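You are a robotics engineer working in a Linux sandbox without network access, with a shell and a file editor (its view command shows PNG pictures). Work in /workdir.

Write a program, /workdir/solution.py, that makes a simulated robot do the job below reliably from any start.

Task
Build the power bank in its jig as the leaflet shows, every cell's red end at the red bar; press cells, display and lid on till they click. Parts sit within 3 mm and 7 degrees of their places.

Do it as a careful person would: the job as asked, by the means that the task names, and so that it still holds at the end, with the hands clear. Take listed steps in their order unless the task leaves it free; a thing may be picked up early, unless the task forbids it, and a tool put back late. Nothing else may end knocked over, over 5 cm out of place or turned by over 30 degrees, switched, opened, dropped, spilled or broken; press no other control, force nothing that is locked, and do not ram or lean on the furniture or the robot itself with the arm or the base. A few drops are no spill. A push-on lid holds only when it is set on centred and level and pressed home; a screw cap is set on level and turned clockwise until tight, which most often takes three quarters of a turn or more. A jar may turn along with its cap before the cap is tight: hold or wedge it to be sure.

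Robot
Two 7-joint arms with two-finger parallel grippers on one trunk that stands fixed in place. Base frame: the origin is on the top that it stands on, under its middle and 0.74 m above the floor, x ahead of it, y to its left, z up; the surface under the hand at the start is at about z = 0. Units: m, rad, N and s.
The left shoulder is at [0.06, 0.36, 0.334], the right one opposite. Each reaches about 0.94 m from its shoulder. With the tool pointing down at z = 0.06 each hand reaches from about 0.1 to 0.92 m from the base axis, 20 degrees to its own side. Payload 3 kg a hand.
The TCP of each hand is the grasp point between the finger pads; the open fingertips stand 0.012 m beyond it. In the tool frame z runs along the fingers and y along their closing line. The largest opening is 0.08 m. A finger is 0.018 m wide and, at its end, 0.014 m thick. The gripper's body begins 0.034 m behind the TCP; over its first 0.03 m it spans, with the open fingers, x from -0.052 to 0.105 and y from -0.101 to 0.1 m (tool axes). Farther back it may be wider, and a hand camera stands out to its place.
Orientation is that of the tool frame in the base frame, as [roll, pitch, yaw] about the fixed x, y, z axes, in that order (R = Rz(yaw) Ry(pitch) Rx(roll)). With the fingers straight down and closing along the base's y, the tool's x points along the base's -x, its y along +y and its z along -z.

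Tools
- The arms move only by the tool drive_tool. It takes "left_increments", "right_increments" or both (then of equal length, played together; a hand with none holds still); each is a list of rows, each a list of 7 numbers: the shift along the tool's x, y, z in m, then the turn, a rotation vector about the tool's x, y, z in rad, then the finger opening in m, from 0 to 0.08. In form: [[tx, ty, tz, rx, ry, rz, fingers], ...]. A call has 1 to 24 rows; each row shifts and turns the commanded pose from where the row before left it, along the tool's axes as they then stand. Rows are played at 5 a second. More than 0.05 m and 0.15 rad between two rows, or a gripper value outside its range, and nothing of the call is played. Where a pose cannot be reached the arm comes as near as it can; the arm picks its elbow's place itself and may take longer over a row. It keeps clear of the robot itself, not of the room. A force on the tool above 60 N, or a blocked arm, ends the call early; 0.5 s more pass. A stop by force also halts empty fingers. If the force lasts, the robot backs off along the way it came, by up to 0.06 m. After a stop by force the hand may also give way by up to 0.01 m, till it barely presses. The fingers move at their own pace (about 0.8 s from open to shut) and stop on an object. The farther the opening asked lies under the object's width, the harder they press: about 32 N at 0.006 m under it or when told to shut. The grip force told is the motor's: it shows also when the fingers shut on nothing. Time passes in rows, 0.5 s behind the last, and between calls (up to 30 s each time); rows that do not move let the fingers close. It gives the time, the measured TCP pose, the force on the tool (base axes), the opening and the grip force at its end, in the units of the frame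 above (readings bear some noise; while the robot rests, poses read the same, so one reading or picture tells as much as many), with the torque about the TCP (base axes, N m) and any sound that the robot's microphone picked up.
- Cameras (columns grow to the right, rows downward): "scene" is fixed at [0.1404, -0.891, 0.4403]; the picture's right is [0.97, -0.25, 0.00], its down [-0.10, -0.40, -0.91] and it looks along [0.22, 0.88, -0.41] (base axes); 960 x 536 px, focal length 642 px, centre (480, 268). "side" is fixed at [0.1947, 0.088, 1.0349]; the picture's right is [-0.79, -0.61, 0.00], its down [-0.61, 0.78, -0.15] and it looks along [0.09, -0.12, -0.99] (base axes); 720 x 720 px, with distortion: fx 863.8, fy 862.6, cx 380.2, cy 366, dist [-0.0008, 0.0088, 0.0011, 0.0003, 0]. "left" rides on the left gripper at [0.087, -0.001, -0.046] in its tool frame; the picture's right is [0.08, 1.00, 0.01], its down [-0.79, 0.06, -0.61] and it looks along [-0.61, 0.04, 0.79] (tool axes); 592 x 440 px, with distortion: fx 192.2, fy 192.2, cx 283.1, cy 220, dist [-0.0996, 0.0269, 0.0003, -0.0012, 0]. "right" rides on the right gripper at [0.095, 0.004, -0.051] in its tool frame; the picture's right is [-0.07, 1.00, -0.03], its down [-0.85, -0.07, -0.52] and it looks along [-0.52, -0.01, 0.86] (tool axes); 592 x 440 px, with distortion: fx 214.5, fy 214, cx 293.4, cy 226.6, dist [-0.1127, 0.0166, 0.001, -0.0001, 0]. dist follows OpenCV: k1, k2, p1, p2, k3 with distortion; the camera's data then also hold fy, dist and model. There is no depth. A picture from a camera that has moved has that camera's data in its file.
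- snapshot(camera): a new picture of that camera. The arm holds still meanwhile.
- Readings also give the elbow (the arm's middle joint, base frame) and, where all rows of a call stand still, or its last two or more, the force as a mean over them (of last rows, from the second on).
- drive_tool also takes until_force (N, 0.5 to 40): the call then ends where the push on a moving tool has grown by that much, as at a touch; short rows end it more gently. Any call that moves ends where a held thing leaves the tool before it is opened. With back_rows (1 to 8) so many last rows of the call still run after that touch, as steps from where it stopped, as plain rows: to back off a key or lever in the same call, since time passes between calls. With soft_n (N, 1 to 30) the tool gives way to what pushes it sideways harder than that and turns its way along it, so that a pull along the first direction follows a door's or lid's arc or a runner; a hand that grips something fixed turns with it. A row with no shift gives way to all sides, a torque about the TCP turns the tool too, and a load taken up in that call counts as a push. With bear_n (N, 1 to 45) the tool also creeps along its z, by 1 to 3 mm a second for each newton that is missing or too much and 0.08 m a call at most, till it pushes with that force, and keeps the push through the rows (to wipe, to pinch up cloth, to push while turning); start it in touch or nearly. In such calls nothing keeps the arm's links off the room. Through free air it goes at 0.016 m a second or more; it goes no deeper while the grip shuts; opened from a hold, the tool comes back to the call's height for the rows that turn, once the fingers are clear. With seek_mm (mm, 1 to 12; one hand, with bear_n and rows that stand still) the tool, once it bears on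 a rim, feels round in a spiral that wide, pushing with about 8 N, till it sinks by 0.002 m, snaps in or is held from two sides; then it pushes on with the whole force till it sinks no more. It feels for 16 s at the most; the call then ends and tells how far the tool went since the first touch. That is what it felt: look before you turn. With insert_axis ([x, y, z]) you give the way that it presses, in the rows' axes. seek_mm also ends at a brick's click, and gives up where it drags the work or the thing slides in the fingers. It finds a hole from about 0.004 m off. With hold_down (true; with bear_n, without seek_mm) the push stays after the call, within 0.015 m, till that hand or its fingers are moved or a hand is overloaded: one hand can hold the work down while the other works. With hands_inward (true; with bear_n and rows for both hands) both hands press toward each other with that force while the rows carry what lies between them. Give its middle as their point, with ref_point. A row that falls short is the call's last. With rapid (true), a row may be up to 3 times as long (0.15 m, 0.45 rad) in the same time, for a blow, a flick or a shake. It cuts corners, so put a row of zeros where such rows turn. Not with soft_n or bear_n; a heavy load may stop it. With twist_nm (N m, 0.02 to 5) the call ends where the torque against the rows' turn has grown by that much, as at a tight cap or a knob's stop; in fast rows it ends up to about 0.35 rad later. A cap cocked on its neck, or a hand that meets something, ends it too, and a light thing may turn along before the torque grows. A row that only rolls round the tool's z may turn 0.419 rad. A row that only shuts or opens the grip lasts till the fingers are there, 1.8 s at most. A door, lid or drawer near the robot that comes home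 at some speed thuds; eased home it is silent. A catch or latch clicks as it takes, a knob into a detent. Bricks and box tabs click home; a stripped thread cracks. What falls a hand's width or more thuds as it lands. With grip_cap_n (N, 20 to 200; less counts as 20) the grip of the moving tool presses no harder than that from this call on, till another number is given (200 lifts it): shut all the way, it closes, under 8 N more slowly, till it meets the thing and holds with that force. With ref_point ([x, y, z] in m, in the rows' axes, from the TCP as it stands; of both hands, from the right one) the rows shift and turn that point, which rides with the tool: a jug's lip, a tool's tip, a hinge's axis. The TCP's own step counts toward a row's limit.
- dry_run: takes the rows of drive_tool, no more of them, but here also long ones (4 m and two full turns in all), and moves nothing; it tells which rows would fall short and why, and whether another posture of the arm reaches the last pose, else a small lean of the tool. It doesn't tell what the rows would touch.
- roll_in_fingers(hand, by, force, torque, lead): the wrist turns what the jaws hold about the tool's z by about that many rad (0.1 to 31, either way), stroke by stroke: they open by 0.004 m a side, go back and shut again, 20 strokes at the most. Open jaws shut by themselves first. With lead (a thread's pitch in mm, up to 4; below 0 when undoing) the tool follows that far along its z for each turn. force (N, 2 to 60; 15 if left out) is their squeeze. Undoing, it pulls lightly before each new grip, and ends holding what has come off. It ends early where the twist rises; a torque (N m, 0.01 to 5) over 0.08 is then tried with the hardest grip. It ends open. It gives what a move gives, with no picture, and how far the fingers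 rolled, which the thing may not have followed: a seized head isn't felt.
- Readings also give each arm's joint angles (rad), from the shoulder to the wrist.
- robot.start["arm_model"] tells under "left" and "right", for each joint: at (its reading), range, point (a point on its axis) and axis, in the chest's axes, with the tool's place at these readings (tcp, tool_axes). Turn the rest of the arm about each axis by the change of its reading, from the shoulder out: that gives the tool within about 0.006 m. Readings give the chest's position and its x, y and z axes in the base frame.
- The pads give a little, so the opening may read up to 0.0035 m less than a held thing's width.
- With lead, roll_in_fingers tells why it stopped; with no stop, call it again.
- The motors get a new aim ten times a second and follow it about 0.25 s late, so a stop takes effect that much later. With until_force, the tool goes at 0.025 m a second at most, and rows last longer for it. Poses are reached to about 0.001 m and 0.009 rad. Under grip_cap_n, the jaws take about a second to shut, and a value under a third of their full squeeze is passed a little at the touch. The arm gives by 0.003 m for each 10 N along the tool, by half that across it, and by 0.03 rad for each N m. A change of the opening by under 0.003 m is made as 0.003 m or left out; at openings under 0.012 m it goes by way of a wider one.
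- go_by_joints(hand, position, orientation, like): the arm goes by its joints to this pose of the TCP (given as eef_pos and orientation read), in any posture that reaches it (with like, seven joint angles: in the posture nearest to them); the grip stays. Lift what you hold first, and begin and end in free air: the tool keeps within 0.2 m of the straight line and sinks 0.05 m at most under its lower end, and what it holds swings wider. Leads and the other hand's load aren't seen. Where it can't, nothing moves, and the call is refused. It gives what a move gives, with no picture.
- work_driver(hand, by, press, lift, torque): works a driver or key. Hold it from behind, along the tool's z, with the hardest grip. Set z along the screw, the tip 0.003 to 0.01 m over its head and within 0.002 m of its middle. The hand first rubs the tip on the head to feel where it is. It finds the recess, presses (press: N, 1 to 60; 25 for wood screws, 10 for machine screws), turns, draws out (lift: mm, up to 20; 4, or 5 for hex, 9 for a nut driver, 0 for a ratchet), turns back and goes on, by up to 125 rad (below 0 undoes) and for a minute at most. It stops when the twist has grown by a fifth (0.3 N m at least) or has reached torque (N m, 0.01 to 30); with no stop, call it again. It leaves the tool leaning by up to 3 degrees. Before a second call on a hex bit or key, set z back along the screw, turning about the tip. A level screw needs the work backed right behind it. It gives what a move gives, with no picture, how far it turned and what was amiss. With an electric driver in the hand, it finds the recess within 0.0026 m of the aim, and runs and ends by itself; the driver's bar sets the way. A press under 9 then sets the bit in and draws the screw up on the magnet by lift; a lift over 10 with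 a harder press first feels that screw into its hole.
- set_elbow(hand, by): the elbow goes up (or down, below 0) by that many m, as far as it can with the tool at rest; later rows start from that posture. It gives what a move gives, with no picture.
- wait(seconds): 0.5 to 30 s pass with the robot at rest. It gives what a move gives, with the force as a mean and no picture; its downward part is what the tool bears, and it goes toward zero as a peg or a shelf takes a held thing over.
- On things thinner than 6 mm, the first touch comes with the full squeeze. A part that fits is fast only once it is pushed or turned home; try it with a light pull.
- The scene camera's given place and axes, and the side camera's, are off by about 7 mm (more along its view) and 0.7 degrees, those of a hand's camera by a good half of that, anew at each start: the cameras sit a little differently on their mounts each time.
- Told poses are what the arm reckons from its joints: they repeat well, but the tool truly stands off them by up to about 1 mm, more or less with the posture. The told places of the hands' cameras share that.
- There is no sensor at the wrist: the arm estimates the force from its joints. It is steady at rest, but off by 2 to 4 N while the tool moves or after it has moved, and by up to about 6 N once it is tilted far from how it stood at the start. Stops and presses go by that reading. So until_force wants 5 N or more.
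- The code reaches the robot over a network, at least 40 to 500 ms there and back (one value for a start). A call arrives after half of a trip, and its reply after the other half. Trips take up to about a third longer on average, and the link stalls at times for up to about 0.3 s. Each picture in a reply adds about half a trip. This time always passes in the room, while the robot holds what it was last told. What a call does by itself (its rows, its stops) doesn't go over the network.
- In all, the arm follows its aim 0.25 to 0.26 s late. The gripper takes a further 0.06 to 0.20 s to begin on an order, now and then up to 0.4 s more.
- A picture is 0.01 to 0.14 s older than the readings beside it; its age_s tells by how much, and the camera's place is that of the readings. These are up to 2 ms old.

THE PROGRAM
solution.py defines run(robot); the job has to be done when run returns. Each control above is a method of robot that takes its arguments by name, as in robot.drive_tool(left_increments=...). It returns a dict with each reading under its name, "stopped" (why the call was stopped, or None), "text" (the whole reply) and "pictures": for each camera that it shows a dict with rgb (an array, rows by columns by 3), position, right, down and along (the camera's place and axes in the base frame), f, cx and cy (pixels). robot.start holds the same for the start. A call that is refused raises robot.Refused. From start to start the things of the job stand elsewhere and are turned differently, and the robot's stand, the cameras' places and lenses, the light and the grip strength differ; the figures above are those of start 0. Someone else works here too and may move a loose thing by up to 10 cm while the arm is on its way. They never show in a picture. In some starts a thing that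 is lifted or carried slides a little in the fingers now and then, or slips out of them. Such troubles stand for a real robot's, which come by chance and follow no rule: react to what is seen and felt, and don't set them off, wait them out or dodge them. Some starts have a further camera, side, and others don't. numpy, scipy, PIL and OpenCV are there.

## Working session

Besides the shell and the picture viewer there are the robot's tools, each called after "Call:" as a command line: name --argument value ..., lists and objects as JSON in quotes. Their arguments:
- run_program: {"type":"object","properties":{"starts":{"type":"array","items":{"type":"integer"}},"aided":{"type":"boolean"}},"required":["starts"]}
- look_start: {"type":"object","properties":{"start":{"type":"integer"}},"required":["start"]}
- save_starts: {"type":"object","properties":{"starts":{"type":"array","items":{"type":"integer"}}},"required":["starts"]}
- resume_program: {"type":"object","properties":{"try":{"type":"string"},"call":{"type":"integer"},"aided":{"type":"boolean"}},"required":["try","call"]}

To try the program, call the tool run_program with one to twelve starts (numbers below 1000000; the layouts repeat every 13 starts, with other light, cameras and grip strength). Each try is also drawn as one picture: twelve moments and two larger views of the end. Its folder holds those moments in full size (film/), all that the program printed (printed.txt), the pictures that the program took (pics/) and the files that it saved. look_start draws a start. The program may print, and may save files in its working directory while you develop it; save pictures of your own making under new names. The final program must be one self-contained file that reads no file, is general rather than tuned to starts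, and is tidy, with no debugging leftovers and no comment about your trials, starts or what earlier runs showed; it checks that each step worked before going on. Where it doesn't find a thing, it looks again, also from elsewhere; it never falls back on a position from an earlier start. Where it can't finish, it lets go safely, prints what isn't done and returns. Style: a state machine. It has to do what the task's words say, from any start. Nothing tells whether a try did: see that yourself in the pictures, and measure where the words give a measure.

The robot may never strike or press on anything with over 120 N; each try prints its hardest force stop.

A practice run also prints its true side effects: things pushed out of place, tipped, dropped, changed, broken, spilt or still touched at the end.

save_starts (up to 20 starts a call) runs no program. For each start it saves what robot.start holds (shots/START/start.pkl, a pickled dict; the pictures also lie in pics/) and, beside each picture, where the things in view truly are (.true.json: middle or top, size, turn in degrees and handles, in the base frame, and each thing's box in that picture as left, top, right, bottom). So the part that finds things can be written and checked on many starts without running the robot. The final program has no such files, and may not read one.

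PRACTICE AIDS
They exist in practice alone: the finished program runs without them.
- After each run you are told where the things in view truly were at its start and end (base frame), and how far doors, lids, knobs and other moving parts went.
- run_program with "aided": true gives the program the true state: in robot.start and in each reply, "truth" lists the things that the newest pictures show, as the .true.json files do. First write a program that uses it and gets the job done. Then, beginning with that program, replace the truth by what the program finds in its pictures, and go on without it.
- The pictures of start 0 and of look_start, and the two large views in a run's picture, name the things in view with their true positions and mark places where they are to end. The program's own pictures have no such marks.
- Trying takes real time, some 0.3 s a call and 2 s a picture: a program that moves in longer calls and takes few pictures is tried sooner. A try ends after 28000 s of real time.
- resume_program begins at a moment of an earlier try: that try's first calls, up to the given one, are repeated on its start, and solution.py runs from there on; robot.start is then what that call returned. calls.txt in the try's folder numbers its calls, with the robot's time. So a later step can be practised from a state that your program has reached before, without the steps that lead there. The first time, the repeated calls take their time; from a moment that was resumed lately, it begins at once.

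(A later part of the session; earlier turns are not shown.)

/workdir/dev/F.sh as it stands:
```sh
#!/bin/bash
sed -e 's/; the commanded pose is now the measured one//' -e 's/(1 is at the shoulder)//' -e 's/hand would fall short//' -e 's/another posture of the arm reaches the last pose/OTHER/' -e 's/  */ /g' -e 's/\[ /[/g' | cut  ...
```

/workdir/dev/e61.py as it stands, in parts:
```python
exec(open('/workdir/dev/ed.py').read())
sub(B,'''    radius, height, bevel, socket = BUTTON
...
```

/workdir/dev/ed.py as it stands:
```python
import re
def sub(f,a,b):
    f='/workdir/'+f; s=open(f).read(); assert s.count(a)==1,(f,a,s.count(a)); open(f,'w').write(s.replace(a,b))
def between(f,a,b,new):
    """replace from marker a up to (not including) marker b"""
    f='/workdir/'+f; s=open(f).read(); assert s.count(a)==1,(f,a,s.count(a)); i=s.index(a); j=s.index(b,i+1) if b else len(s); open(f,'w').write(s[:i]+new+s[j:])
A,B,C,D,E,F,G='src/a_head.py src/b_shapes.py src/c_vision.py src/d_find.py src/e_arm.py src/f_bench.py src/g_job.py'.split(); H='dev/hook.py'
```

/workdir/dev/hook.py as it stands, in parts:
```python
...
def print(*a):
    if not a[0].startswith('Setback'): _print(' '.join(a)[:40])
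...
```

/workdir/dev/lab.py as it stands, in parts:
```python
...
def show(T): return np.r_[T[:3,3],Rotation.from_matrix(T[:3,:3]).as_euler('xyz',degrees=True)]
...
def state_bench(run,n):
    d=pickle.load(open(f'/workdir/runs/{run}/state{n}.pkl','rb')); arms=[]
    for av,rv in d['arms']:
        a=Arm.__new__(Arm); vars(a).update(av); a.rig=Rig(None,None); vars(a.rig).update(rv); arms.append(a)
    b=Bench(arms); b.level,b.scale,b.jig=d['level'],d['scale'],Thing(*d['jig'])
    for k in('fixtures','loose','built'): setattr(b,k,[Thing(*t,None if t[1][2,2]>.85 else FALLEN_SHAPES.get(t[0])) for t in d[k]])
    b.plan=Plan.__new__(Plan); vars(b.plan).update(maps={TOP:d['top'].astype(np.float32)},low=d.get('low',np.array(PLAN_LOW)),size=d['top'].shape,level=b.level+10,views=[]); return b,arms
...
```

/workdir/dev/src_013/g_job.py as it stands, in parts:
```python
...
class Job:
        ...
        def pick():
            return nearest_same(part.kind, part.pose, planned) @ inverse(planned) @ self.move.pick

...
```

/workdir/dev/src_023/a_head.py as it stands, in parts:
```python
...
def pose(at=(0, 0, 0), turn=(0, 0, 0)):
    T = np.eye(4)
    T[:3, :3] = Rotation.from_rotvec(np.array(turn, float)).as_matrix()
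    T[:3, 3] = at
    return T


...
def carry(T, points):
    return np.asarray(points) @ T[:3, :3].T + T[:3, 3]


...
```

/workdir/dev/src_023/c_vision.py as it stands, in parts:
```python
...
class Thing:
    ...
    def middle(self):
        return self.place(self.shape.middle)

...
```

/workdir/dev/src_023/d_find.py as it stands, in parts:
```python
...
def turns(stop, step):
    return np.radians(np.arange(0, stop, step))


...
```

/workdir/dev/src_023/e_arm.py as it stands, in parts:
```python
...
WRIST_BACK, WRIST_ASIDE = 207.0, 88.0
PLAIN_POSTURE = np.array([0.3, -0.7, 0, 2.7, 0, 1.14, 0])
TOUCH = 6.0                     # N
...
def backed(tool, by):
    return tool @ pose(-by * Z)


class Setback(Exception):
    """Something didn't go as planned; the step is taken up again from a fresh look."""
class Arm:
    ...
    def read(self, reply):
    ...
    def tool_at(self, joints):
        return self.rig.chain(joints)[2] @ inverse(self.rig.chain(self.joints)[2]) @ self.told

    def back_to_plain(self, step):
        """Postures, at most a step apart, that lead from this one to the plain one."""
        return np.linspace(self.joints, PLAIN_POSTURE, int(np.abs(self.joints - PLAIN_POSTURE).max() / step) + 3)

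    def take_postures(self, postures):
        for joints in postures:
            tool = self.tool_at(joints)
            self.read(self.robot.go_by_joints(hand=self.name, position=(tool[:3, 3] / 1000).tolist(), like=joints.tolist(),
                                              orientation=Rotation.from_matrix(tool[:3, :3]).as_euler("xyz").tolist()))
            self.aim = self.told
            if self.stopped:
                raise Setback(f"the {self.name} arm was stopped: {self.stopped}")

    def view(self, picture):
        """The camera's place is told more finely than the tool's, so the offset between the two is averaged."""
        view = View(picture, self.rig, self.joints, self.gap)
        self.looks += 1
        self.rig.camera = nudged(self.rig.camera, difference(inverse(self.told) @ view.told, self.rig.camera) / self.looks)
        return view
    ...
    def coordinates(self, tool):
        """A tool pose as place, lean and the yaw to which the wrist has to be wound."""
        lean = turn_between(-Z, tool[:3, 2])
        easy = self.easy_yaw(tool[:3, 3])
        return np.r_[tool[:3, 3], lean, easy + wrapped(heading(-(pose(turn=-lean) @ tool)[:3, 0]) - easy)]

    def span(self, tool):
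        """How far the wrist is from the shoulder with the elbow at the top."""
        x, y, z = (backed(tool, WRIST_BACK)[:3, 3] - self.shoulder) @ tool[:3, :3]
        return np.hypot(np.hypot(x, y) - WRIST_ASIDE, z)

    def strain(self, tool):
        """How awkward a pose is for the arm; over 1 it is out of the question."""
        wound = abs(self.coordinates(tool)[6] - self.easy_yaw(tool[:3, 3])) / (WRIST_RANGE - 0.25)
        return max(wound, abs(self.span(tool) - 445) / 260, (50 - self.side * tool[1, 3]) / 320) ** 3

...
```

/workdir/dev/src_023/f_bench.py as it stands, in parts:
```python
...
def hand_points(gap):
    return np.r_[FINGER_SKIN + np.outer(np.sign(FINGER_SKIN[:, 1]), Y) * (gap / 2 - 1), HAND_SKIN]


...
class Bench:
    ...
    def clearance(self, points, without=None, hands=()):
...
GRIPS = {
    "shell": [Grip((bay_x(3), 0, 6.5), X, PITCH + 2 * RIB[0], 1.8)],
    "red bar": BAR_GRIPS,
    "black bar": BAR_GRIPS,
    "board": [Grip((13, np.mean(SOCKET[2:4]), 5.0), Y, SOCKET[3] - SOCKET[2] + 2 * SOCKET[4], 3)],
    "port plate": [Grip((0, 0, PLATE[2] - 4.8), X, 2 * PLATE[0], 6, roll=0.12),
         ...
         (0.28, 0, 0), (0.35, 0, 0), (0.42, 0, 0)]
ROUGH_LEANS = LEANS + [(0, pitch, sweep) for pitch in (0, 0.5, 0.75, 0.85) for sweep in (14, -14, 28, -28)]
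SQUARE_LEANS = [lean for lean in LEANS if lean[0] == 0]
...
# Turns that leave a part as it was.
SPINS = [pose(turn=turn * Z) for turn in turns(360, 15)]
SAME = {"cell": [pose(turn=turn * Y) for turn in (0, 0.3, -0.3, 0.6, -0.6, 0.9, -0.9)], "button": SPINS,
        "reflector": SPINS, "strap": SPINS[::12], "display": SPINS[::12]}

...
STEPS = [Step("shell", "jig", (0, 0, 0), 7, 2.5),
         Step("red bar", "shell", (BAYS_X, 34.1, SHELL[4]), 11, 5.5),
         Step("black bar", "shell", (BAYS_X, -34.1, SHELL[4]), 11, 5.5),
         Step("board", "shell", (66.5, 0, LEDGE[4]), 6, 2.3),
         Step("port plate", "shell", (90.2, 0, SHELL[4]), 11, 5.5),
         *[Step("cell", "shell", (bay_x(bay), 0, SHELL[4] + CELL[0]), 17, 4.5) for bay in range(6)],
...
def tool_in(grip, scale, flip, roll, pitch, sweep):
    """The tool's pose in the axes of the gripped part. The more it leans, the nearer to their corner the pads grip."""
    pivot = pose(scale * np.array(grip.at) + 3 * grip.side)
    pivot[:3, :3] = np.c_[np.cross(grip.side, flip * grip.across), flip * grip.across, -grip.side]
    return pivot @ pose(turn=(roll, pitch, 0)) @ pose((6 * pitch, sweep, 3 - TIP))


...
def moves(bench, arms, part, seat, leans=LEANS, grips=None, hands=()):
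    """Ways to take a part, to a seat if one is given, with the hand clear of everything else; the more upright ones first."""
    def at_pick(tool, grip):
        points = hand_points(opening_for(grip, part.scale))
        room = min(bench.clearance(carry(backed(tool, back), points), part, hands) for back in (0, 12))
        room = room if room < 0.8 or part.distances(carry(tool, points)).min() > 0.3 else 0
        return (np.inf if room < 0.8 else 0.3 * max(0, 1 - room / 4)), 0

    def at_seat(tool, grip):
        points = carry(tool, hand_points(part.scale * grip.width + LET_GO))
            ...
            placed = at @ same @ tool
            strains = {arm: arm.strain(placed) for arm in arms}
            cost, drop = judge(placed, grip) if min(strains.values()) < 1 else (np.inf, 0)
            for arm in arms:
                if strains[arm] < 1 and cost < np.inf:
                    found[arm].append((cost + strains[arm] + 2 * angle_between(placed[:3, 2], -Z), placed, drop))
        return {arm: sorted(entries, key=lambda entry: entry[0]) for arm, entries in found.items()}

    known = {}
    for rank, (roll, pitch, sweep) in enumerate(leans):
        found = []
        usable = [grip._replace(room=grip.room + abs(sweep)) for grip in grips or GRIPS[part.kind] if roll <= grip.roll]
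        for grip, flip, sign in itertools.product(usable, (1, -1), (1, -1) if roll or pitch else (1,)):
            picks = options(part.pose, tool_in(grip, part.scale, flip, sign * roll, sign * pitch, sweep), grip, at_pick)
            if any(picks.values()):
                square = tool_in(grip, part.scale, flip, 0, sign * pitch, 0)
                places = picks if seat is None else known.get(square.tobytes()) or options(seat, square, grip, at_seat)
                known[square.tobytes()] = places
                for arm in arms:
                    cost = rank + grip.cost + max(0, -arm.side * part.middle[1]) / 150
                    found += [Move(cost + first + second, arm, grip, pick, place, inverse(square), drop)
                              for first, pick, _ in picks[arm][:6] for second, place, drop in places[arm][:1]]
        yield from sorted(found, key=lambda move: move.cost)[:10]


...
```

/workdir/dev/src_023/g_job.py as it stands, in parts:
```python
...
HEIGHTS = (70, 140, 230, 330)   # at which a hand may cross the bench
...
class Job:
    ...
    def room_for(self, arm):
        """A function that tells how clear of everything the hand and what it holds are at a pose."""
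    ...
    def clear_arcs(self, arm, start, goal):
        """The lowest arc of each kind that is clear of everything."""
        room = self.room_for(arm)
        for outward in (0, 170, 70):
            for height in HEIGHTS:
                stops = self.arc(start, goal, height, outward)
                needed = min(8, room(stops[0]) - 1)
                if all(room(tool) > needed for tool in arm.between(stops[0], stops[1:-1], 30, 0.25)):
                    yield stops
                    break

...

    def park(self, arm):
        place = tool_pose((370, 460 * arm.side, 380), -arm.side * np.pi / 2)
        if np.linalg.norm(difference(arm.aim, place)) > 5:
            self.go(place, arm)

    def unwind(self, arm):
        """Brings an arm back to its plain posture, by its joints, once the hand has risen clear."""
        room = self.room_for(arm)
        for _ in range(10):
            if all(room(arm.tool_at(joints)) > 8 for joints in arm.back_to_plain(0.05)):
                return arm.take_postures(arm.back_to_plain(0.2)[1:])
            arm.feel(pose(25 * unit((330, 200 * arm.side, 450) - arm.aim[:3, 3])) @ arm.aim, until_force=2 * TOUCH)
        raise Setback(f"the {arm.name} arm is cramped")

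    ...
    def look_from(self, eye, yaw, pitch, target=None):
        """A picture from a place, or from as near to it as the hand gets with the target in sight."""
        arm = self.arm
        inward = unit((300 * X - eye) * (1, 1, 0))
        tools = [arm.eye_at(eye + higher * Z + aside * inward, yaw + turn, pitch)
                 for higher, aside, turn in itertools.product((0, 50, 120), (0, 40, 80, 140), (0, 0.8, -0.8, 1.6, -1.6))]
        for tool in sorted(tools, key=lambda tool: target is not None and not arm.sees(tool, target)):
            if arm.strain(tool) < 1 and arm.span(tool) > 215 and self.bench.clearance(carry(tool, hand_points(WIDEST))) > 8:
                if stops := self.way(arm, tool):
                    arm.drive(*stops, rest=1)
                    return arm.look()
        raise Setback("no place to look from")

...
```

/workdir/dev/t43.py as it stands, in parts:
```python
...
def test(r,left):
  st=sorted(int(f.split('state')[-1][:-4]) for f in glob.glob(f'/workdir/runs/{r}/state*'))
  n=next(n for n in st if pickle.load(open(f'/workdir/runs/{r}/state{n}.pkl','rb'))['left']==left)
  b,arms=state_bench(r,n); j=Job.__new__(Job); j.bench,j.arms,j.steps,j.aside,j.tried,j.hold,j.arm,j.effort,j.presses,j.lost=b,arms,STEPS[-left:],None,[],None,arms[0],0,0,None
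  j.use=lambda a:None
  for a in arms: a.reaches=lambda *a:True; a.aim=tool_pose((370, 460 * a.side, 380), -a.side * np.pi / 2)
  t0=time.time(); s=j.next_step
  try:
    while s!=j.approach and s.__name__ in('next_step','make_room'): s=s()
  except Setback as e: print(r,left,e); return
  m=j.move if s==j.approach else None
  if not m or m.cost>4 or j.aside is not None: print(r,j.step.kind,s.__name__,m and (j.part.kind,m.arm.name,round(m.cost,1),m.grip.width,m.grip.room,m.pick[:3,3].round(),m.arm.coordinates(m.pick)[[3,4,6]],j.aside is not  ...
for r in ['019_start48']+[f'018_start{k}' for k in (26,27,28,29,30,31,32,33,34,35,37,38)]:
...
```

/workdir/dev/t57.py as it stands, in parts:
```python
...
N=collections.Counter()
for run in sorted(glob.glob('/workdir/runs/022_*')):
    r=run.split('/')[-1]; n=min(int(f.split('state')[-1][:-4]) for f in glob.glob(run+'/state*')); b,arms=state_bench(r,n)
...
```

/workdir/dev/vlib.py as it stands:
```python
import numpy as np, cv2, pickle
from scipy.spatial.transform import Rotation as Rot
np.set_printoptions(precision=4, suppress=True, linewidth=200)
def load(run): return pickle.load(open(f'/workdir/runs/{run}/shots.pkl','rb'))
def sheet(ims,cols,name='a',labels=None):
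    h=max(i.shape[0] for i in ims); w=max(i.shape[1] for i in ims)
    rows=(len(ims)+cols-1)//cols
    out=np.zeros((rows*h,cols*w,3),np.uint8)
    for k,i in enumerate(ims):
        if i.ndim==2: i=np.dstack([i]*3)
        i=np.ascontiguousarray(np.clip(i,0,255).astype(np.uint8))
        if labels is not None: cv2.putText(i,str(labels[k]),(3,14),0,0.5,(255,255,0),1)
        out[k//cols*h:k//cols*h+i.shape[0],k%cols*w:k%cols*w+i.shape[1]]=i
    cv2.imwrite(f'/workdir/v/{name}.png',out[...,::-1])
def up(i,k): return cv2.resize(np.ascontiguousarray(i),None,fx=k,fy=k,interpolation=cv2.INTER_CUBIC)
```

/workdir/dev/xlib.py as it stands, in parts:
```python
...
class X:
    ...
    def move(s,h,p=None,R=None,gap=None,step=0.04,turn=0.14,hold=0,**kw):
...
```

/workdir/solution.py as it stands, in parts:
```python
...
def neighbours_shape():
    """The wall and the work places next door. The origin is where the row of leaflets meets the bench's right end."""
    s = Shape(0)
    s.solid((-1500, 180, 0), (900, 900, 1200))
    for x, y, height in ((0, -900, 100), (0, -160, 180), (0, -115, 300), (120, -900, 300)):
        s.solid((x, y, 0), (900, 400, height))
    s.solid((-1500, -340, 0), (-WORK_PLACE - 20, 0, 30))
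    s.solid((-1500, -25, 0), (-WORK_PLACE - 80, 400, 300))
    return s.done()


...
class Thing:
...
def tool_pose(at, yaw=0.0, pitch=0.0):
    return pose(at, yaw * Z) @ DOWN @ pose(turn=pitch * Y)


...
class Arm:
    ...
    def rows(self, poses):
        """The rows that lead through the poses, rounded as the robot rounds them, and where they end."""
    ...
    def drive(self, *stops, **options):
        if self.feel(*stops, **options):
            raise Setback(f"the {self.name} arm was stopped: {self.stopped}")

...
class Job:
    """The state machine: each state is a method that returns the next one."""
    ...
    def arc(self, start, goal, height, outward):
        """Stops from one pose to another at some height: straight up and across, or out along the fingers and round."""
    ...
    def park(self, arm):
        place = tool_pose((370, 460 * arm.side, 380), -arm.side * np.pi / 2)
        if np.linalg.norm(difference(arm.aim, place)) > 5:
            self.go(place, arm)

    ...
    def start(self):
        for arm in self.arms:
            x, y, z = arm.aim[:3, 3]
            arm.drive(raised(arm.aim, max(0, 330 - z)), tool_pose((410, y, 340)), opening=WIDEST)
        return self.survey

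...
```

```bash
cd /workdir && grep -h "stopped in row\|out of reach," runs/023_start8[1-7]/log.txt runs/023_start97/log.txt | grep -v '!!' | dev/F.sh 150; for a in "84 == step 14 " "97 == step 14 "; do s=${a%% *}; echo "## $s"; sed -n "/${a#* }/,\$p" runs/023_start$s/log.txt | grep -v "home" | dev/F.sh 135 | awk '/ dry /{n++; if(n>7) next} !/ dry /{n=0} {print}' | head -42; done
```

```text
 [902] left hand out of reach, approached as far as the arm can: row 1 (row 1: the arm would meet the robot's body; short by 0.006 m and 0.0 rad)
 [934] left hand out of reach, approached as far as the arm can: row 1 (row 1: the arm would meet the robot's body; short by 0.014 m and 0.0 rad)
 [1027] stopped in row 4 (right hand): the held thing left the tool
 [1268] stopped in row 1 (right hand): the force on the tool passed its limit at 60 N (the readings are from after the stop)
 [1026] stopped in row 4 (right hand): the held thing left the tool
 [768] left hand out of reach, approached as far as the arm can: row 1 (row 1: joint 4 at its end ; short by 0.02 m and 0.0 rad)
 [769] left hand out of reach, approached as far as the arm can: row 1 (row 1: joint 4 at its end ; short by 0.022 m and 0.0 rad)
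 [770] left hand out of reach, approached as far as the arm can: row 1 (row 1: joint 4 at its end ; short by 0.022 m and 0.0 rad)
 [771] left hand out of reach, approached as far as the arm can: row 1 (row 1: joint 4 at its end ; short by 0.022 m and 0.0 rad)
 [772] left hand out of reach, approached as far as the arm can: row 1 (row 1: joint 4 at its end ; short by 0.022 m and 0.0 rad)
 [773] left hand out of reach, approached as far as the arm can: row 1 (row 1: joint 4 at its end ; short by 0.021 m and 0.0 rad)
 [774] left hand out of reach, approached as far as the arm can: row 1 (row 1: joint 4 at its end ; short by 0.021 m and 0.0 rad)
 [775] left hand out of reach, approached as far as the arm can: row 1 (row 1: joint 4 at its end ; short by 0.02 m and 0.0 rad)
 [776] left hand out of reach, approached as far as the arm can: row 1 (row 1: joint 4 at its end ; short by 0.019 m and 0.0 rad)
 [777] left hand out of reach, approached as far as the arm can: row 3 (row 3: joint 4 at its end ; short by 0.006 m and 0.0 rad)
 [781] left hand out of reach, approached as far as the arm can: row 1 (row 1: joint 4 at its end ; short by 0.015 m and 0.0 rad)
 [894] heard: snap / stopped in row 2 (right hand): the force on the tool passed its limit at 60 N (the readings are from after the stop)
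## 84
== step 14 button call 1029 t 2267 cpu 568 mb 279
 [1030] dry right : row 5 (row 5: the arm would meet the robot's body; short by 0.013 m and 0.0 rad; OTHER)
 [1031] dry right : row 5 (row 5: the arm would meet the robot's body; short by 0.013 m and 0.0 rad; OTHER)
 [1032] dry right : row 5 (row 5: the arm would meet the robot's body; short by 0.013 m and 0.0 rad; OTHER)
 [1033] dry right : row 5 (row 5: the arm would meet the robot's body; short by 0.013 m and 0.0 rad; OTHER)
 [1034] dry right : row 5 (row 5: the arm would meet the robot's body; short by 0.013 m and 0.0 rad; OTHER)
 [1035] dry right : row 5 (row 5: the arm would meet the robot's body; short by 0.013 m and 0.0 rad; OTHER)
 [1036] dry right : row 5 (row 5: the arm would meet the robot's body; short by 0.013 m and 0.0 rad; OTHER)
 !! make_room [1173] the button lies where no hand gets at it
 recover -> next_step
== step 14 button call 1175 t 2365 cpu 596 mb 279
 !! search [1181] no place to look from
 recover -> next_step
== step 14 button call 1183 t 2369 cpu 596 mb 279
 search_widely -> next_step
== step 14 button call 1227 t 2398 cpu 598 mb 279
 make_room -> approach
 sight [1233, 1236] [0.29 -1.38 0.08 0. -0. -0.02] [0.38 0.48] foot -0.00
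 sight [1233, 1236, 1239] [-0.68 1.23 0. -0. -0. -0.94] [0.12 0.58 0.66] foot -0.00
 approach right grip 11 at 0 cost 33.3 drop 0.8 [169. -425. 14.] [-0.22 0.82 0.26] [-0.85 -0.08 1.66]
 [1242] feel [0.06 0.39 -0.93] z 13.19 F [-1.8 1.4 -0.8] gap 71.70
 grasp gap-width -1.48 hold [14.86 0. -17.86 0. -48.72 -0. ]
 bring hold change [0.09 -0.06 0. -0. -0. -0. ]
 [1251] feel [0.38 0.44 3.01] z 12.87 F [-1.1 1.3 0.4] gap 9.90
 lay_aside -> next_step
== step 14 button call 1253 t 2430 cpu 605 mb 279
 [1254] unwind from [-1.3 -0.82 2.18 2.17 0.01 1.06 -0.69]
 sight [1270, 1273] [0.17 -0.09 -0.02 -0.07 -0.13 -2.86] [0.86 0.76] foot -0.00
 sight [1270, 1273, 1276] [0.03 0.11 0. -0. 0. -0.48] [0.86 0.74 0.96] foot -0.00
 approach right grip 11 at 0 cost 0.3 drop 0.0 [394. -75. 10.] [0. -0. 1.66] [-0. 0. 1.47]
 [1278] feel [-0.01 0.29 -0.18] z 9.80 F [-2.2 2.3 -0.2] gap 16.80
 grasp gap-width -1.48 hold [-0.28 0. -19.89 0. -0.11 -0. ]
 [1284] sabotage left the tool at [298. -88. 59.]
 !! bring [1284] the right arm was stopped: SABOTAGE: the held thing left the tool
 recover -> next_step
== step 14 button call 1288 t 2456 cpu 606 mb 279
 stray button [1291] within 190: [459.72 -160.9 -3.8 ] tilt 90 share 0.92 TRUE [460. -162. -4.] 90 6s
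 stray button [1303] within 25: [459.91 -161.24 -3.99] tilt 90 share 0.86 TRUE [460. -162. -4.] 90 5s
 search -> next_step
== step 14 button call 1313 t 2488 cpu 619 mb 279
 !! make_room [1313] the button lies where no hand gets at it
 recover -> next_step
## 97
== step 14 button call 862 t 1373 cpu 159 mb 256
 [863] dry right : row 5, 6, 7, 8, 9, 10 (row 5: the arm would meet the robot's body; short by 0.013 m and 0.0 rad; OTHER)
 [864] dry right : row 5 (row 5: the arm would meet the robot's body; short by 0.013 m and 0.0 rad; OTHER)
 [865] dry right : row 5 (row 5: the arm would meet the robot's body; short by 0.013 m and 0.0 rad; OTHER)
 [866] dry right : row 5, 6, 7, 8, 9, 10 (row 5: the arm would meet the robot's body; short by 0.013 m and 0.0 rad; OTHER)
 [867] dry right : row 5 (row 5: the arm would meet the robot's body; short by 0.013 m and 0.0 rad; OTHER)
 [868] dry right : row 5 (row 5: the arm would meet the robot's body; short by 0.013 m and 0.0 rad; OTHER)
 [869] dry right : row 5, 6, 7, 8, 9, 10 (row 5: the arm would meet the robot's body; short by 0.013 m and 0.0 rad; OTHER)
 !! make_room [1090] the button lies where no hand gets at it
 recover -> next_step
== step 14 button call 1092 t 1595 cpu 198 mb 256
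 stray button [1095] within 190: [158.47 -399.03 -4.31] tilt 0 share 0.61 TRUE [158. -399. -3.] 0 4s
 !! search [1111] no place to look from
 recover -> next_step
== step 14 button call 1113 t 1619 cpu 203 mb 266
 search_widely -> next_step
== step 14 button call 1158 t 1649 cpu 204 mb 266
 make_room -> approach
 sight [1200, 1203] [0.19 -0.67 1.13 -0. 0. -0.02] [0.24 0.36] foot -0.00
 sight [1200, 1203, 1206] [0.31 0.98 -0. 0. -0. 0. ] [0.42 0.56 0.51] foot -0.00
 approach right grip 11 at 0 cost 31.8 drop 0.8 [169. -425. 13.] [-0.22 0.82 0.26] [-0.84 0.14 1.4 ]
 [1209] feel [0.11 0.16 -0.05] z 12.53 F [1. 0.6 0. ] gap 72.90
 grasp gap-width -1.38 hold [14.59 -0. -17.31 0. 48.69 180. ]
 bring hold change [-0.1 -0. -0. 0. 0. 0.05]
 [1220] feel [0.25 0.54 2.99] z 12.57 F [0.6 1.7 0.1] gap 10.00
 lay_aside -> next_step
== step 14 button call 1222 t 1705 cpu 213 mb 266
 [1223] unwind from [0.06 0.75 0.77 2.07 -0.84 1.56 0.09]
 sight [1236, 1239] [0.1 -0.02 0.01 -0.13 -0.02 -0. ] [0.82 0.78] foot -0.00
 sight [1236, 1239, 1242] [0.13 -0.24 -0. 0. -0. -0.73] [0.96 0.7 0.96] foot -0.00
 approach right grip 11 at 0 cost 0.3 drop 0.0 [394. -92. 10.] [-0. 0. 1.93] [0. -0. 1.97]
 [1246] feel [0.25 -0.67 0.37] z 10.49 F [1.1 -2.2 0.4] gap 17.00
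 grasp gap-width -1.38 hold [0.7 -0. -20.43 -0. -0. 0. ]
 bring hold change [0.11 -0.02 0. -0. -0. -0. ]
 [1254] feel [1.09 -0.01 0.16] z 33.26 F [0.2 -0.7 0.3] gap 10.00
 base [1259, 1262] [-0.05 0.13 -0.13] 0.64 [-0.08 0.59 -0.13] 0.81
 verdict True [0.5 -0.39] felt True share 0.83
== step 15 lid call 1262 t 1737 cpu 215 mb 266
 sight [1266, 1269] [0.05 0.07 0.49 0.06 -0.09 -0.03] [0.7 0.92] foot 0.00
 sight [1266, 1269, 1272] [-0.12 0.07 -0.12 0.05 0.06 0.02] [0.71 0.93 0.6 ] foot 0.00
 approach right grip 14 at 0 cost 1.2 drop 0.0 [373. -397. 26.] [0. -0.08 -1.91] [-0. -0. 1.45]
 [1275] feel [-0.13 0.66 0.14] z 26.34 F [-1.2 -2. 0.8] gap 25.90
```

```bash
cd /workdir/dev && cat > t64.py <<'E'
exec(open('lab.py').read())
b,arms=state_bench('023_start84',1029); p=next(t for t in b.loose if t.kind=='button'); print(show(p.pose),b.level)
for m in moves(b,arms,p,None,ROUGH_LEANS): print(round(m.cost,1),m.grip.room,m.arm.coordinates(m.pick),round(m.arm.span(m.pick)))
SAME['button']=[pose(turn=t*Z) for t in turns(360,5)]
a=arms[0]
for pitch in (.75,.85,.93):
  for sweep in (0,14,28,-14,-28):
    for g in GRIPS['button'][::2]:
        ok=[]
        for same in SAME['button']:
            t=p.pose@same@tool_in(g,p.scale,1,0,pitch,sweep); pts=hand_points(p.scale*g.width+2*(g.room+abs(sweep)))
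            if a.strain(t)<1 and min(b.clearance(carry(backed(t,k),pts),p) for k in(0,12))>.8: ok.append(round(a.coordinates(t)[6],2))
        if ok: print(pitch,sweep,g.cost,min(ok),max(ok),len(ok))
E
python t64.py; grep -n "def foot_shape" -A10 ../src/b_shapes.py;  grep -n "def trunk_shape" -A8 ../src/b_shapes.py
```

```text
[ 158.43 -398.66   -9.3     0.     -0.    -10.25] -10.0269829159496
30.2 30 [ 170.56 -424.05   14.73   -0.25    0.71    0.      0.34] 209
30.2 30 [ 170.56 -424.05   14.73   -0.25    0.71    0.      0.34] 209
31.0 31 [ 171.08 -423.87   11.48   -0.29    0.8     0.      0.34] 232
31.0 31 [ 171.08 -423.87   11.48   -0.29    0.8     0.      0.34] 232
32.6 31 [ 171.08 -423.87   13.16   -0.29    0.8     0.      0.34] 231
32.6 31 [ 171.08 -423.87   13.16   -0.29    0.8     0.      0.34] 231
34.2 30 [ 171.08 -423.87   14.85   -0.29    0.8     0.      0.34] 230
34.2 30 [ 171.08 -423.87   14.85   -0.29    0.8     0.      0.34] 230
0.75 -28 3.1999999999999997 0.34 0.34 1
0.85 -28 0.0 0.26 0.34 2
0.85 -28 3.1999999999999997 0.26 0.34 2
0.93 -28 3.1999999999999997 0.17 0.34 3
162:def foot_shape():
163-    s = Shape(0)
164-    s.post(82, 60, 8)
165-    s.post(76, 300, 8)
166-    return s.done()
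167-
168-
169-def neighbours_shape():
170-    """The wall and the work places next door. The origin is where the row of leaflets meets the bench's right end."""
171-    s = Shape(0)
172-    s.solid((-1500, 180, 0), (900, 900, 1200))
152:def trunk_shape():
153-    """The post between the arms, in base axes."""
154-    s = Shape(0)
155-    s.post(58, 12)
156-    s.post(53, 80)
157-    s.solid((-110, -30, 80), (102, 30, 128))
158-    s.solid((-200, -25, 128), (45, 25, 300))
159-    return s.done()
160-
```

```bash
cd /workdir && cat > dev/e62.py <<'E'
exec(open('/workdir/dev/ed.py').read())
sub(B,"((0, -900, 100), (0, -160, 180)","((35, -900, 100), (0, -160, 180)")
E
python dev/e62.py; cd dev; python t64.py | tail -n +1 | awk 'NF==6' ; cd ..; cat src/*.py > solution.py; cat >> solution.py <<'E'

def run(robot):
    job=Job(robot); job.start(); a=job.arms[0]; job.park(job.arms[1]); a.drive(tool_pose((400,-300,200),0.5))
    p=Thing('button',pose((158.4,-398.8,-9.6)),1.05); g=GRIPS['button'][0]; f=open('map.txt','w')
    yaws=np.arange(-0.9,0.6,0.15); print('      ',*[f'{y:4.1f}' for y in yaws],file=f)
    for pitch in (.62,.75,.85):
        for sweep in (-28,-14,0,14,28):
            row=[]
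            for yaw in yaws:
                t=min((p.pose@pose(turn=k*Z)@tool_in(g,p.scale,1,0,pitch,sweep) for k in (yaw,yaw+np.pi)),key=lambda t:abs(a.coordinates(t)[6]-yaw))
                r=robot.dry_run(**a.rows(a.between(a.aim,job.arc(a.aim,t,70,170),900,2.0))[0])
                bad=[str(v) for k,v in r.items() if 'fall short' in k]
                row.append('  ok' if not bad else ('b' if 'body' in bad[0] else 'j')+f"{1000*float(bad[0].split('short by ')[1].split(' ')[0]):3.0f}")
            print(f'{pitch:.2f}{sweep:3d}',*row,file=f,flush=True)
E
```

```text
0.75 -28 3.1999999999999997 0.34 0.34 1
0.85 -28 0.0 0.17 0.34 3
0.85 -28 3.1999999999999997 0.17 0.34 3
0.93 -28 3.1999999999999997 0.17 0.34 3
```

Call:
run_program --starts '[84]' --aided true

```text
start 84: the program ran to its end; ended at 24 s after 155 calls; force stops 0; side effects: none; picture: runs/024_start84/film.png
truly, at the start (base frame, m): power bank shell middle [0.446, -0.065, 0.002], turned -98.0 degrees; red contact bar middle [0.462, 0.195, 0.003], turned -102.0 degrees; black contact bar middle [0.421, 0.203, 0.003], turned -102.0 degrees; power bank board middle [0.354, -0.207, 0.007], turned -97.0 degrees; port plate middle [0.217, -0.204, 0.005], turned -7.0 degrees; cell strap middle [0.273, -0.245, 0.003], turned -97.0 degrees; lamp reflector middle [0.31, -0.155, 0.004], turned 81.0 degrees; power button middle [0.158, -0.399, -0.003], turned -121.0 degrees; round cell middle [0.313, 0.281, 0.004], turned 170.0 degrees; round cell middle [0.349, 0.219, 0.004], turned -102.0 degrees; round cell middle [0.393, 0.047, 0.0], turned -28.0 degrees; round cell middle [0.286, 0.324, 0.003], turned 20.0 degrees; round cell middle [0.172, 0.245, 0.002], turned 84.0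 degrees; round cell middle [0.174, 0.146, 0.002], turned -51.0 degrees; charge display middle [0.13, -0.054, -0.005], turned 85.0 degrees; power bank lid middle [0.375, -0.397, 0.011], turned 71.0 degrees
truly, at the end (base frame, m): power bank shell middle [0.446, -0.065, 0.002], turned -98.0 degrees; red contact bar middle [0.462, 0.195, 0.003], turned -102.0 degrees; black contact bar middle [0.421, 0.203, 0.003], turned -102.0 degrees; power bank board middle [0.354, -0.207, 0.007], turned -97.0 degrees; port plate middle [0.217, -0.204, 0.005], turned -7.0 degrees; cell strap middle [0.273, -0.245, 0.003], turned -97.0 degrees; lamp reflector middle [0.31, -0.155, 0.004], turned 81.0 degrees; power button middle [0.158, -0.399, -0.003], turned -121.0 degrees; round cell middle [0.313, 0.281, 0.004], turned 170.0 degrees; round cell middle [0.349, 0.219, 0.004], turned -102.0 degrees; round cell middle [0.393, 0.047, 0.0], turned -28.0 degrees; round cell middle [0.286, 0.324, 0.003], turned 20.0 degrees; round cell middle [0.172, 0.245, 0.002], turned 84.0 degrees; round cell middle [0.174, 0.146, 0.002], turned -51.0 degrees; charge display middle [0.13, -0.054, -0.005], turned 85.0 degrees; power bank lid middle [0.375, -0.397, 0.011], turned 71.0 degrees
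```

```bash
cd /workdir && cat runs/024*/map.txt
```

```text
       -0.9 -0.8 -0.6 -0.4 -0.3 -0.1  0.0  0.2  0.3  0.5
0.62-28 b 58 b 57 b 56 b 57 b 57 b 55 b 51 b 41 b 41 b 49
0.62-14 b 57 b 57 b 56 b 57 b 57 b 57 b 57 b 57 b 56 b 61
0.62  0 b 57 b 57 b 57 b 57 b 57 b 57 b 57 b 57 b 57 b  6
0.62 14 b 57 b 57 b 57 b 57 b 57 b 57 b 57 b 58 b 63 b  9
0.62 28 b 51 b 55 b 57 b 57 b 57 b 57 b 57 b 58 b 67 b 12
0.75-28 b 53 b 46 b 41 b 38 b 34 b 29 b 22 b 14 b 15 b 41
0.75-14 b 52 b 46 b 41 b 40 b 39 b 39 b 36 b 35 b 42 b 53
0.75  0 b 46 b 43 b 41 b 40 b 41 b 43 b 46 b 49 b 52 b 60
0.75 14 b 36 b 39 b 39 b 40 b 41 b 47 b 52 b 55 b 56 j 65
0.75 28 b 23 b 29 b 34 b 38 b 41 b 47 b 53 b 55 b 56 j 70
0.85-28 b 35 b 27 b 23 b 19 b 16 b 12 b  6   ok b  6 b 36
0.85-14 b 32 b 27 b 23 b 22 b 21 b 21 b 19 b 17 b 38 b 48
0.85  0 b 27 b 26 b 23 b 22 b 23 b 26 b 27 b 30 b 43 b 55
0.85 14 b 19 b 21 b 21 b 22 b 23 b 29 b 34 b 39 b 44 b 58
0.85 28 b  6 b 13 b 17 b 19 b 23 b 29 b 35 b 44 b 52 b 60
```

```bash
cd /workdir && cat > dev/e63.py <<'E'
exec(open('/workdir/dev/ed.py').read())
sub(E,'''    def strain(self, tool):''','''    def cramp(self, tools):
        """How much too near the wrist comes to the shoulder at these poses, so that the elbow has to swing aside."""
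        return max(0, *(ROOMY - self.span(tool) for tool in tools))

    def cramped(self, tool):
        """Whether that is so at a pose or on the way out of it."""
        return self.cramp([tool, backed(tool, max(0, 70 - tool[2, 3]))]) > 0

    def strain(self, tool):''')
sub(E,"PLAIN_POSTURE =","ROOMY = 218.0                   # from the shoulder to the wrist\nPLAIN_POSTURE =")
sub(E,'''    def take_postures(self, postures):
        for joints in postures:
            tool = self.tool_at(joints)
            self.read(self.robot.go_by_joints(hand=self.name, position=(tool[:3, 3] / 1000).tolist(), like=joints.tolist(),
                                              orientation=Rotation.from_matrix(tool[:3, :3]).as_euler("xyz").tolist()))
            self.aim = self.told
            if self.stopped:
                raise Setback(f"the {self.name} arm was stopped: {self.stopped}")
''','''    def take_postures(self, postures):
        """Goes through the postures. Tells whether the robot took them all."""
        for joints in postures:
            tool = self.tool_at(joints)
            try:
                self.read(self.robot.go_by_joints(hand=self.name, position=(tool[:3, 3] / 1000).tolist(), like=joints.tolist(),
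                                                  orientation=Rotation.from_matrix(tool[:3, :3]).as_euler("xyz").tolist()))
            except self.robot.Refused:
                return False
            self.aim = self.told
            if self.stopped:
                raise Setback(f"the {self.name} arm was stopped: {self.stopped}")
        return True
''')
sub(G,'''        for _ in range(10):
            if all(room(arm.tool_at(joints)) > 8 for joints in arm.back_to_plain(0.05)):
                return arm.take_postures(arm.back_to_plain(0.2)[1:])
''','''        for _ in range(16):
            clear = all(room(arm.tool_at(joints)) > 8 for joints in arm.back_to_plain(0.05))
            if clear and arm.take_postures(arm.back_to_plain(0.2)[1:]):
                return
''')
sub(G,'''        """The lowest arc of each kind that is clear of everything."""
        room = self.room_for(arm)
        for outward in (0, 170, 70):
''','''        """The lowest arc of each kind that is clear of everything, the least cramped first."""
        def cramp(outward):
            stops = self.arc(start, goal, HEIGHTS[0], outward)
            return round(arm.cramp(stops[:1] + arm.between(stops[0], stops[1:-1], 60, 0.5)) / 5)

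        room = self.room_for(arm)
        for outward in sorted((0, 170, 70), key=cramp):
''')
sub(G,'''    def park(self, arm):
        place = tool_pose((370, 460 * arm.side, 380), -arm.side * np.pi / 2)
''','''    def park(self, arm):
        place = tool_pose((370, 460 * arm.side, 380), -arm.side * np.pi / 2)
        if arm.twisted:
            self.unwind(arm)
''')
sub(G,"arm.span(tool) > 215 and","not arm.cramped(tool) and")
sub(G,"(0, 40, 80, 140), (0, 0.8","(0, 40, 80, 140, 220), (0, 0.8")
sub(F,"(0, 0.5, 0.75, 0.85) for sweep","(0, 0.5, 0.75, 0.85, 0.92) for sweep")
sub(F,"turns(360, 15)]","turns(360, 10)]")
sub(F,'"strap": SPINS[::12], "display": SPINS[::12]}','"strap": SPINS[::18], "display": SPINS[::18]}')
sub(F,'''    known = {}
''','''    known, cramped = {}, []
''')
sub(F,'''        yield from sorted(found, key=lambda move: move.cost)[:10]
''','''        found.sort(key=lambda move: move.cost)
        cramped += [move for move in found if move.arm.cramped(move.pick)][:10]
        yield from [move for move in found if not move.arm.cramped(move.pick)][:10]
    yield from cramped
''')
sub(F,"with the hand clear of everything else; the more upright ones first.","with the hand clear of everything else; roomy, upright ones first.")
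E
python dev/e63.py; cd dev; cat > t65.py <<'E'
exec(open('lab.py').read())
def d(m): return m and f'{m.arm.name[0]} c{m.cost:.1f} g{m.grip.width:.0f} lean{m.arm.coordinates(m.pick)[3:5].round(2)} roll{m.pick[2,1]:.2f} span{m.arm.span(m.pick):.0f}'
old=Arm.cramped
for r in sorted(glob.glob('/workdir/runs/022_*'))+['023_start80','023_start83']:
  r=os.path.basename(r); st=sorted(int(f.split('state')[-1][:-4]) for f in glob.glob(f'/workdir/runs/{r}/state*')); seen=set()
  for n in st:
    left=pickle.load(open(f'/workdir/runs/{r}/state{n}.pkl','rb'))['left']
    if not left or STEPS[-left].kind in seen: continue
    s=STEPS[-left]; seen.add(s.kind); b,arms=state_bench(r,n); seat=next(t for t in b.parts if t.kind==s.base).pose@pose(b.scale*np.array(s.at))
    for p in b.loose:
      if p.kind==s.kind:
        Arm.cramped=lambda *a:False; m0=next(moves(b,arms,p,seat),None); Arm.cramped=old
        if m0 and m0.arm.cramped(m0.pick):
            t0=time.time(); m1=next(moves(b,arms,p,seat),None); print(int(r[-2:])%13,p.kind,p.middle[:2].round(),d(m0),'->',d(m1),'CRAMPED'*int(m1.arm.cramped(m1.pick)),f'{time.time()-t0:.0f}s')
E
python t65.py
```

```text
0 cell [245. 140.] l c1.6 g65 lean[-0.  0.] roll-0.00 span223 -> l c1.9 g65 lean[0.3  0.03] roll-0.00 span273  0s
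0 strap [ 325. -275.] r c0.8 g18 lean[-0.  0.] roll0.00 span217 -> l c3.3 g18 lean[-0.  0.] roll-0.00 span590  0s
0 button [ 351. -374.] r c0.9 g11 lean[0. 0.] roll0.00 span229 -> r c2.4 g11 lean[0.04 0.2 ] roll0.00 span263  2s
1 port plate [ 247. -353.] r c8.2 g58 lean[-0.02  0.35] roll-0.00 span196 -> r c9.6 g58 lean[-0.03  0.5 ] roll-0.00 span227  0s
1 cell [255. 192.] l c1.9 g65 lean[ 0. -0.] roll-0.00 span202 -> l c2.3 g65 lean[0.18 0.24] roll-0.00 span256  0s
1 strap [ 309. -382.] r c1.4 g18 lean[-0.  0.] roll-0.00 span196 -> r c5.7 g18 lean[0.5  0.03] roll-0.00 span227  1s
1 button [ 229. -523.] r c3.1 g11 lean[0.13 0.15] roll-0.00 span214 -> r c4.2 g11 lean[0.24 0.26] roll-0.00 span243  2s
3 port plate [ 288. -206.] r c0.9 g2 lean[ 0. -0.] roll-0.00 span213 -> l c2.0 g2 lean[ 0. -0.] roll0.00 span532  0s
3 cell [199. 267.] l c4.0 g65 lean[0.19 0.35] roll0.00 span199 -> r c9.4 g65 lean[0.17 0.59] roll-0.10 span575  2s
3 button [ 347. -391.] r c0.7 g11 lean[0. 0.] roll-0.00 span230 -> r c2.2 g11 lean[0.  0.2] roll0.00 span264  2s
4 port plate [ 238. -165.] r c1.0 g2 lean[0. 0.] roll0.00 span204 -> l c1.5 g2 lean[0. 0.] roll-0.00 span478  0s
4 cell [270. 221.] l c2.0 g65 lean[0. 0.] roll-0.00 span197 -> l c2.3 g65 lean[ 0.3  -0.01] roll-0.00 span229  0s
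4 cell [269. 167.] l c1.8 g65 lean[0. 0.] roll-0.00 span225 -> l c2.1 g65 lean[ 0.3  -0.01] roll-0.00 span265  0s
4 cell [275. 344.] l c5.1 g18 lean[0.13 0.15] roll0.00 span207 -> l c6.5 g18 lean[0.23 0.27] roll0.00 span231  1s
4 strap [ 298. -200.] r c0.6 g18 lean[0. 0.] roll0.00 span229 -> r c1.1 g18 lean[0. 0.] roll0.00 span240  0s
6 cell [314. 281.] l c1.9 g65 lean[ 0. -0.] roll0.00 span209 -> l c3.4 g18 lean[0.05 0.3 ] roll-0.30 span266  0s
6 cell [286. 324.] l c6.7 g18 lean[0.24 0.08] roll0.00 span195 -> l c10.6 g18 lean[0.49 0.17] roll0.00 span229  1s
6 cell [192. 120.] l c1.7 g65 lean[-0.  0.] roll-0.00 span218 -> r c1.9 g65 lean[-0.  0.] roll0.00 span426  0s
6 strap [ 273. -245.] r c1.0 g18 lean[0. 0.] roll0.00 span192 -> l c2.4 g18 lean[0. 0.] roll-0.00 span565  0s
7 cell [292. 187.] l c1.6 g65 lean[ 0. -0.] roll0.00 span229 -> l c1.9 g65 lean[0.3  0.01] roll0.00 span267  0s
7 cell [298. 298.] l c3.1 g18 lean[-0.  0.] roll0.00 span206 -> l c4.7 g18 lean[-0.08  0.18] roll0.00 span231  1s
7 cell [180. 228.] l c2.6 g65 lean[0.22 0.21] roll-0.00 span186 -> r c9.0 g18 lean[0.13 0.13] roll0.18 span497  2s
7 strap [ 293. -247.] r c0.9 g18 lean[ 0. -0.] roll-0.00 span206 -> l c2.5 g18 lean[ 0. -0.] roll0.00 span574  0s
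7 display [ 212. -371.] r c12.5 g26 lean[0.55 0.29] roll-0.00 span198 -> r c12.5 g26 lean[0.55 0.29] roll-0.00 span198 CRAMPED 0s
7 button [ 203. -103.] r c0.7 g11 lean[0. 0.] roll-0.00 span236 -> l c0.9 g11 lean[0. 0.] roll-0.00 span414  1s
8 cell [338. 289.] l c1.6 g65 lean[ 0. -0.] roll0.00 span226 -> l c2.0 g65 lean[0.29 0.08] roll0.00 span258  0s
8 strap [ 303. -279.] r c0.9 g18 lean[-0.  0.] roll0.00 span200 -> l c3.4 g18 lean[-0.  0.] roll-0.00 span587  0s
9 port plate [ 250. -173.] r c1.0 g2 lean[-0. -0.] roll-0.00 span204 -> l c1.6 g2 lean[-0. -0.] roll0.00 span488  0s
9 cell [248. 167.] l c1.9 g65 lean[ 0. -0.] roll0.00 span209 -> l c2.2 g65 lean[0.3  0.02] roll0.00 span254  0s
9 cell [279. 374.] l c2.5 g65 lean[0.21 0.22] roll0.00 span206 -> l c2.7 g65 lean[0.41 0.43] roll0.00 span261  0s
9 strap [ 308. -200.] r c0.6 g18 lean[ 0. -0.] roll-0.00 span234 -> r c1.1 g18 lean[ 0. -0.] roll-0.00 span242  0s
10 board [ 309. -190.] r c1.0 g29 lean[0. 0.] roll0.00 span224 -> l c1.8 g29 lean[0. 0.] roll-0.00 span534  0s
10 cell [294. 234.] l c2.0 g65 lean[ 0. -0.] roll0.00 span208 -> l c2.3 g65 lean[0.3  0.02] roll0.00 span241  0s
10 cell [290. 288.] l c2.2 g65 lean[ 0. -0.] roll0.00 span187 -> l c2.8 g65 lean[0.6  0.05] roll0.00 span255  0s
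10 lid [ 300. -364.] r c2.7 g14 lean[0.09 0.18] roll-0.00 span212 -> r c4.1 g14 lean[0.15 0.32] roll-0.00 span240  0s
11 port plate [ 244. -174.] r c1.1 g2 lean[-0. -0.] roll-0.00 span202 -> l c1.6 g2 lean[-0. -0.] roll0.00 span488  0s
11 cell [112. 111.] l c3.1 g18 lean[ 0. -0.] roll0.00 span213 -> r c3.6 g18 lean[ 0. -0.] roll0.00 span389  0s
11 cell [290. 291.] l c2.1 g65 lean[-0. -0.] roll-0.00 span186 -> l c2.2 g65 lean[-0.03  0.3 ] roll-0.00 span236  0s
11 cell [259. 165.] l c1.8 g65 lean[ 0. -0.] roll0.00 span218 -> l c2.1 g65 lean[0.3  0.01] roll0.00 span261  1s
11 strap [ 302. -204.] r c0.7 g18 lean[0. 0.] roll0.00 span228 -> r c1.1 g18 lean[0. 0.] roll0.00 span238  0s
11 button [ 324. -316.] r c0.9 g11 lean[0. 0.] roll0.00 span212 -> r c2.3 g11 lean[-0.04  0.2 ] roll0.00 span244  2s
12 port plate [ 267. -294.] r c6.3 g58 lean[-0.03  0.2 ] roll0.00 span193 -> r c7.6 g58 lean[-0.05  0.35] roll0.00 span222  0s
12 cell [292. 183.] l c1.5 g65 lean[-0.  0.] roll-0.00 span228 -> l c1.8 g65 lean[0.3  0.05] roll-0.00 span272  1s
12 cell [284. 233.] l c1.8 g65 lean[-0.  0.] roll-0.00 span198 -> l c2.1 g65 lean[0.3  0.05] roll-0.00 span236  0s
12 cell [188. 218.] l c2.5 g65 lean[0.3  0.04] roll0.00 span186 -> l c2.6 g65 lean[0.59 0.09] roll0.00 span247  0s
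12 cell [101. 116.] l c1.9 g65 lean[-0. -0.] roll0.00 span192 -> r c3.1 g65 lean[-0.45  0.4 ] roll-0.00 span516  0s
12 strap [ 328. -317.] r c0.9 g18 lean[ 0. -0.] roll-0.00 span212 -> r c5.5 g18 lean[-0.49 -0.07] roll-0.00 span234  1s
2 cell [215. 133.] l c1.8 g65 lean[-0. -0.] roll0.00 span216 -> r c2.1 g65 lean[-0. -0.] roll-0.00 span442  0s
2 cell [322. 386.] l c1.9 g65 lean[-0. -0.] roll0.00 span205 -> l c4.6 g18 lean[0.06 0.19] roll-0.00 span249  1s
2 cell [243. 220.] l c2.4 g65 lean[0.3  0.03] roll0.06 span216 -> l c2.6 g65 lean[0.59 0.12] roll0.06 span278  0s
5 port plate [ 245. -161.] r c1.0 g2 lean[-0. -0.] roll-0.00 span211 -> l c1.5 g2 lean[-0. -0.] roll0.00 span476  0s
5 cell [318. 367.] l c3.1 g18 lean[-0.  0.] roll0.00 span213 -> l c4.9 g18 lean[-0.17  0.11] roll0.00 span233  1s
5 strap [ 347. -396.] r c2.4 g18 lean[-0. -0.] roll-0.00 span234 -> r c2.4 g18 lean[-0. -0.] roll-0.00 span234 CRAMPED 1s
5 reflector [ 147. -118.] r c1.0 g15 lean[ 0. -0.] roll0.00 span205 -> l c1.1 g15 lean[ 0. -0.] roll-0.00 span415  0s
```

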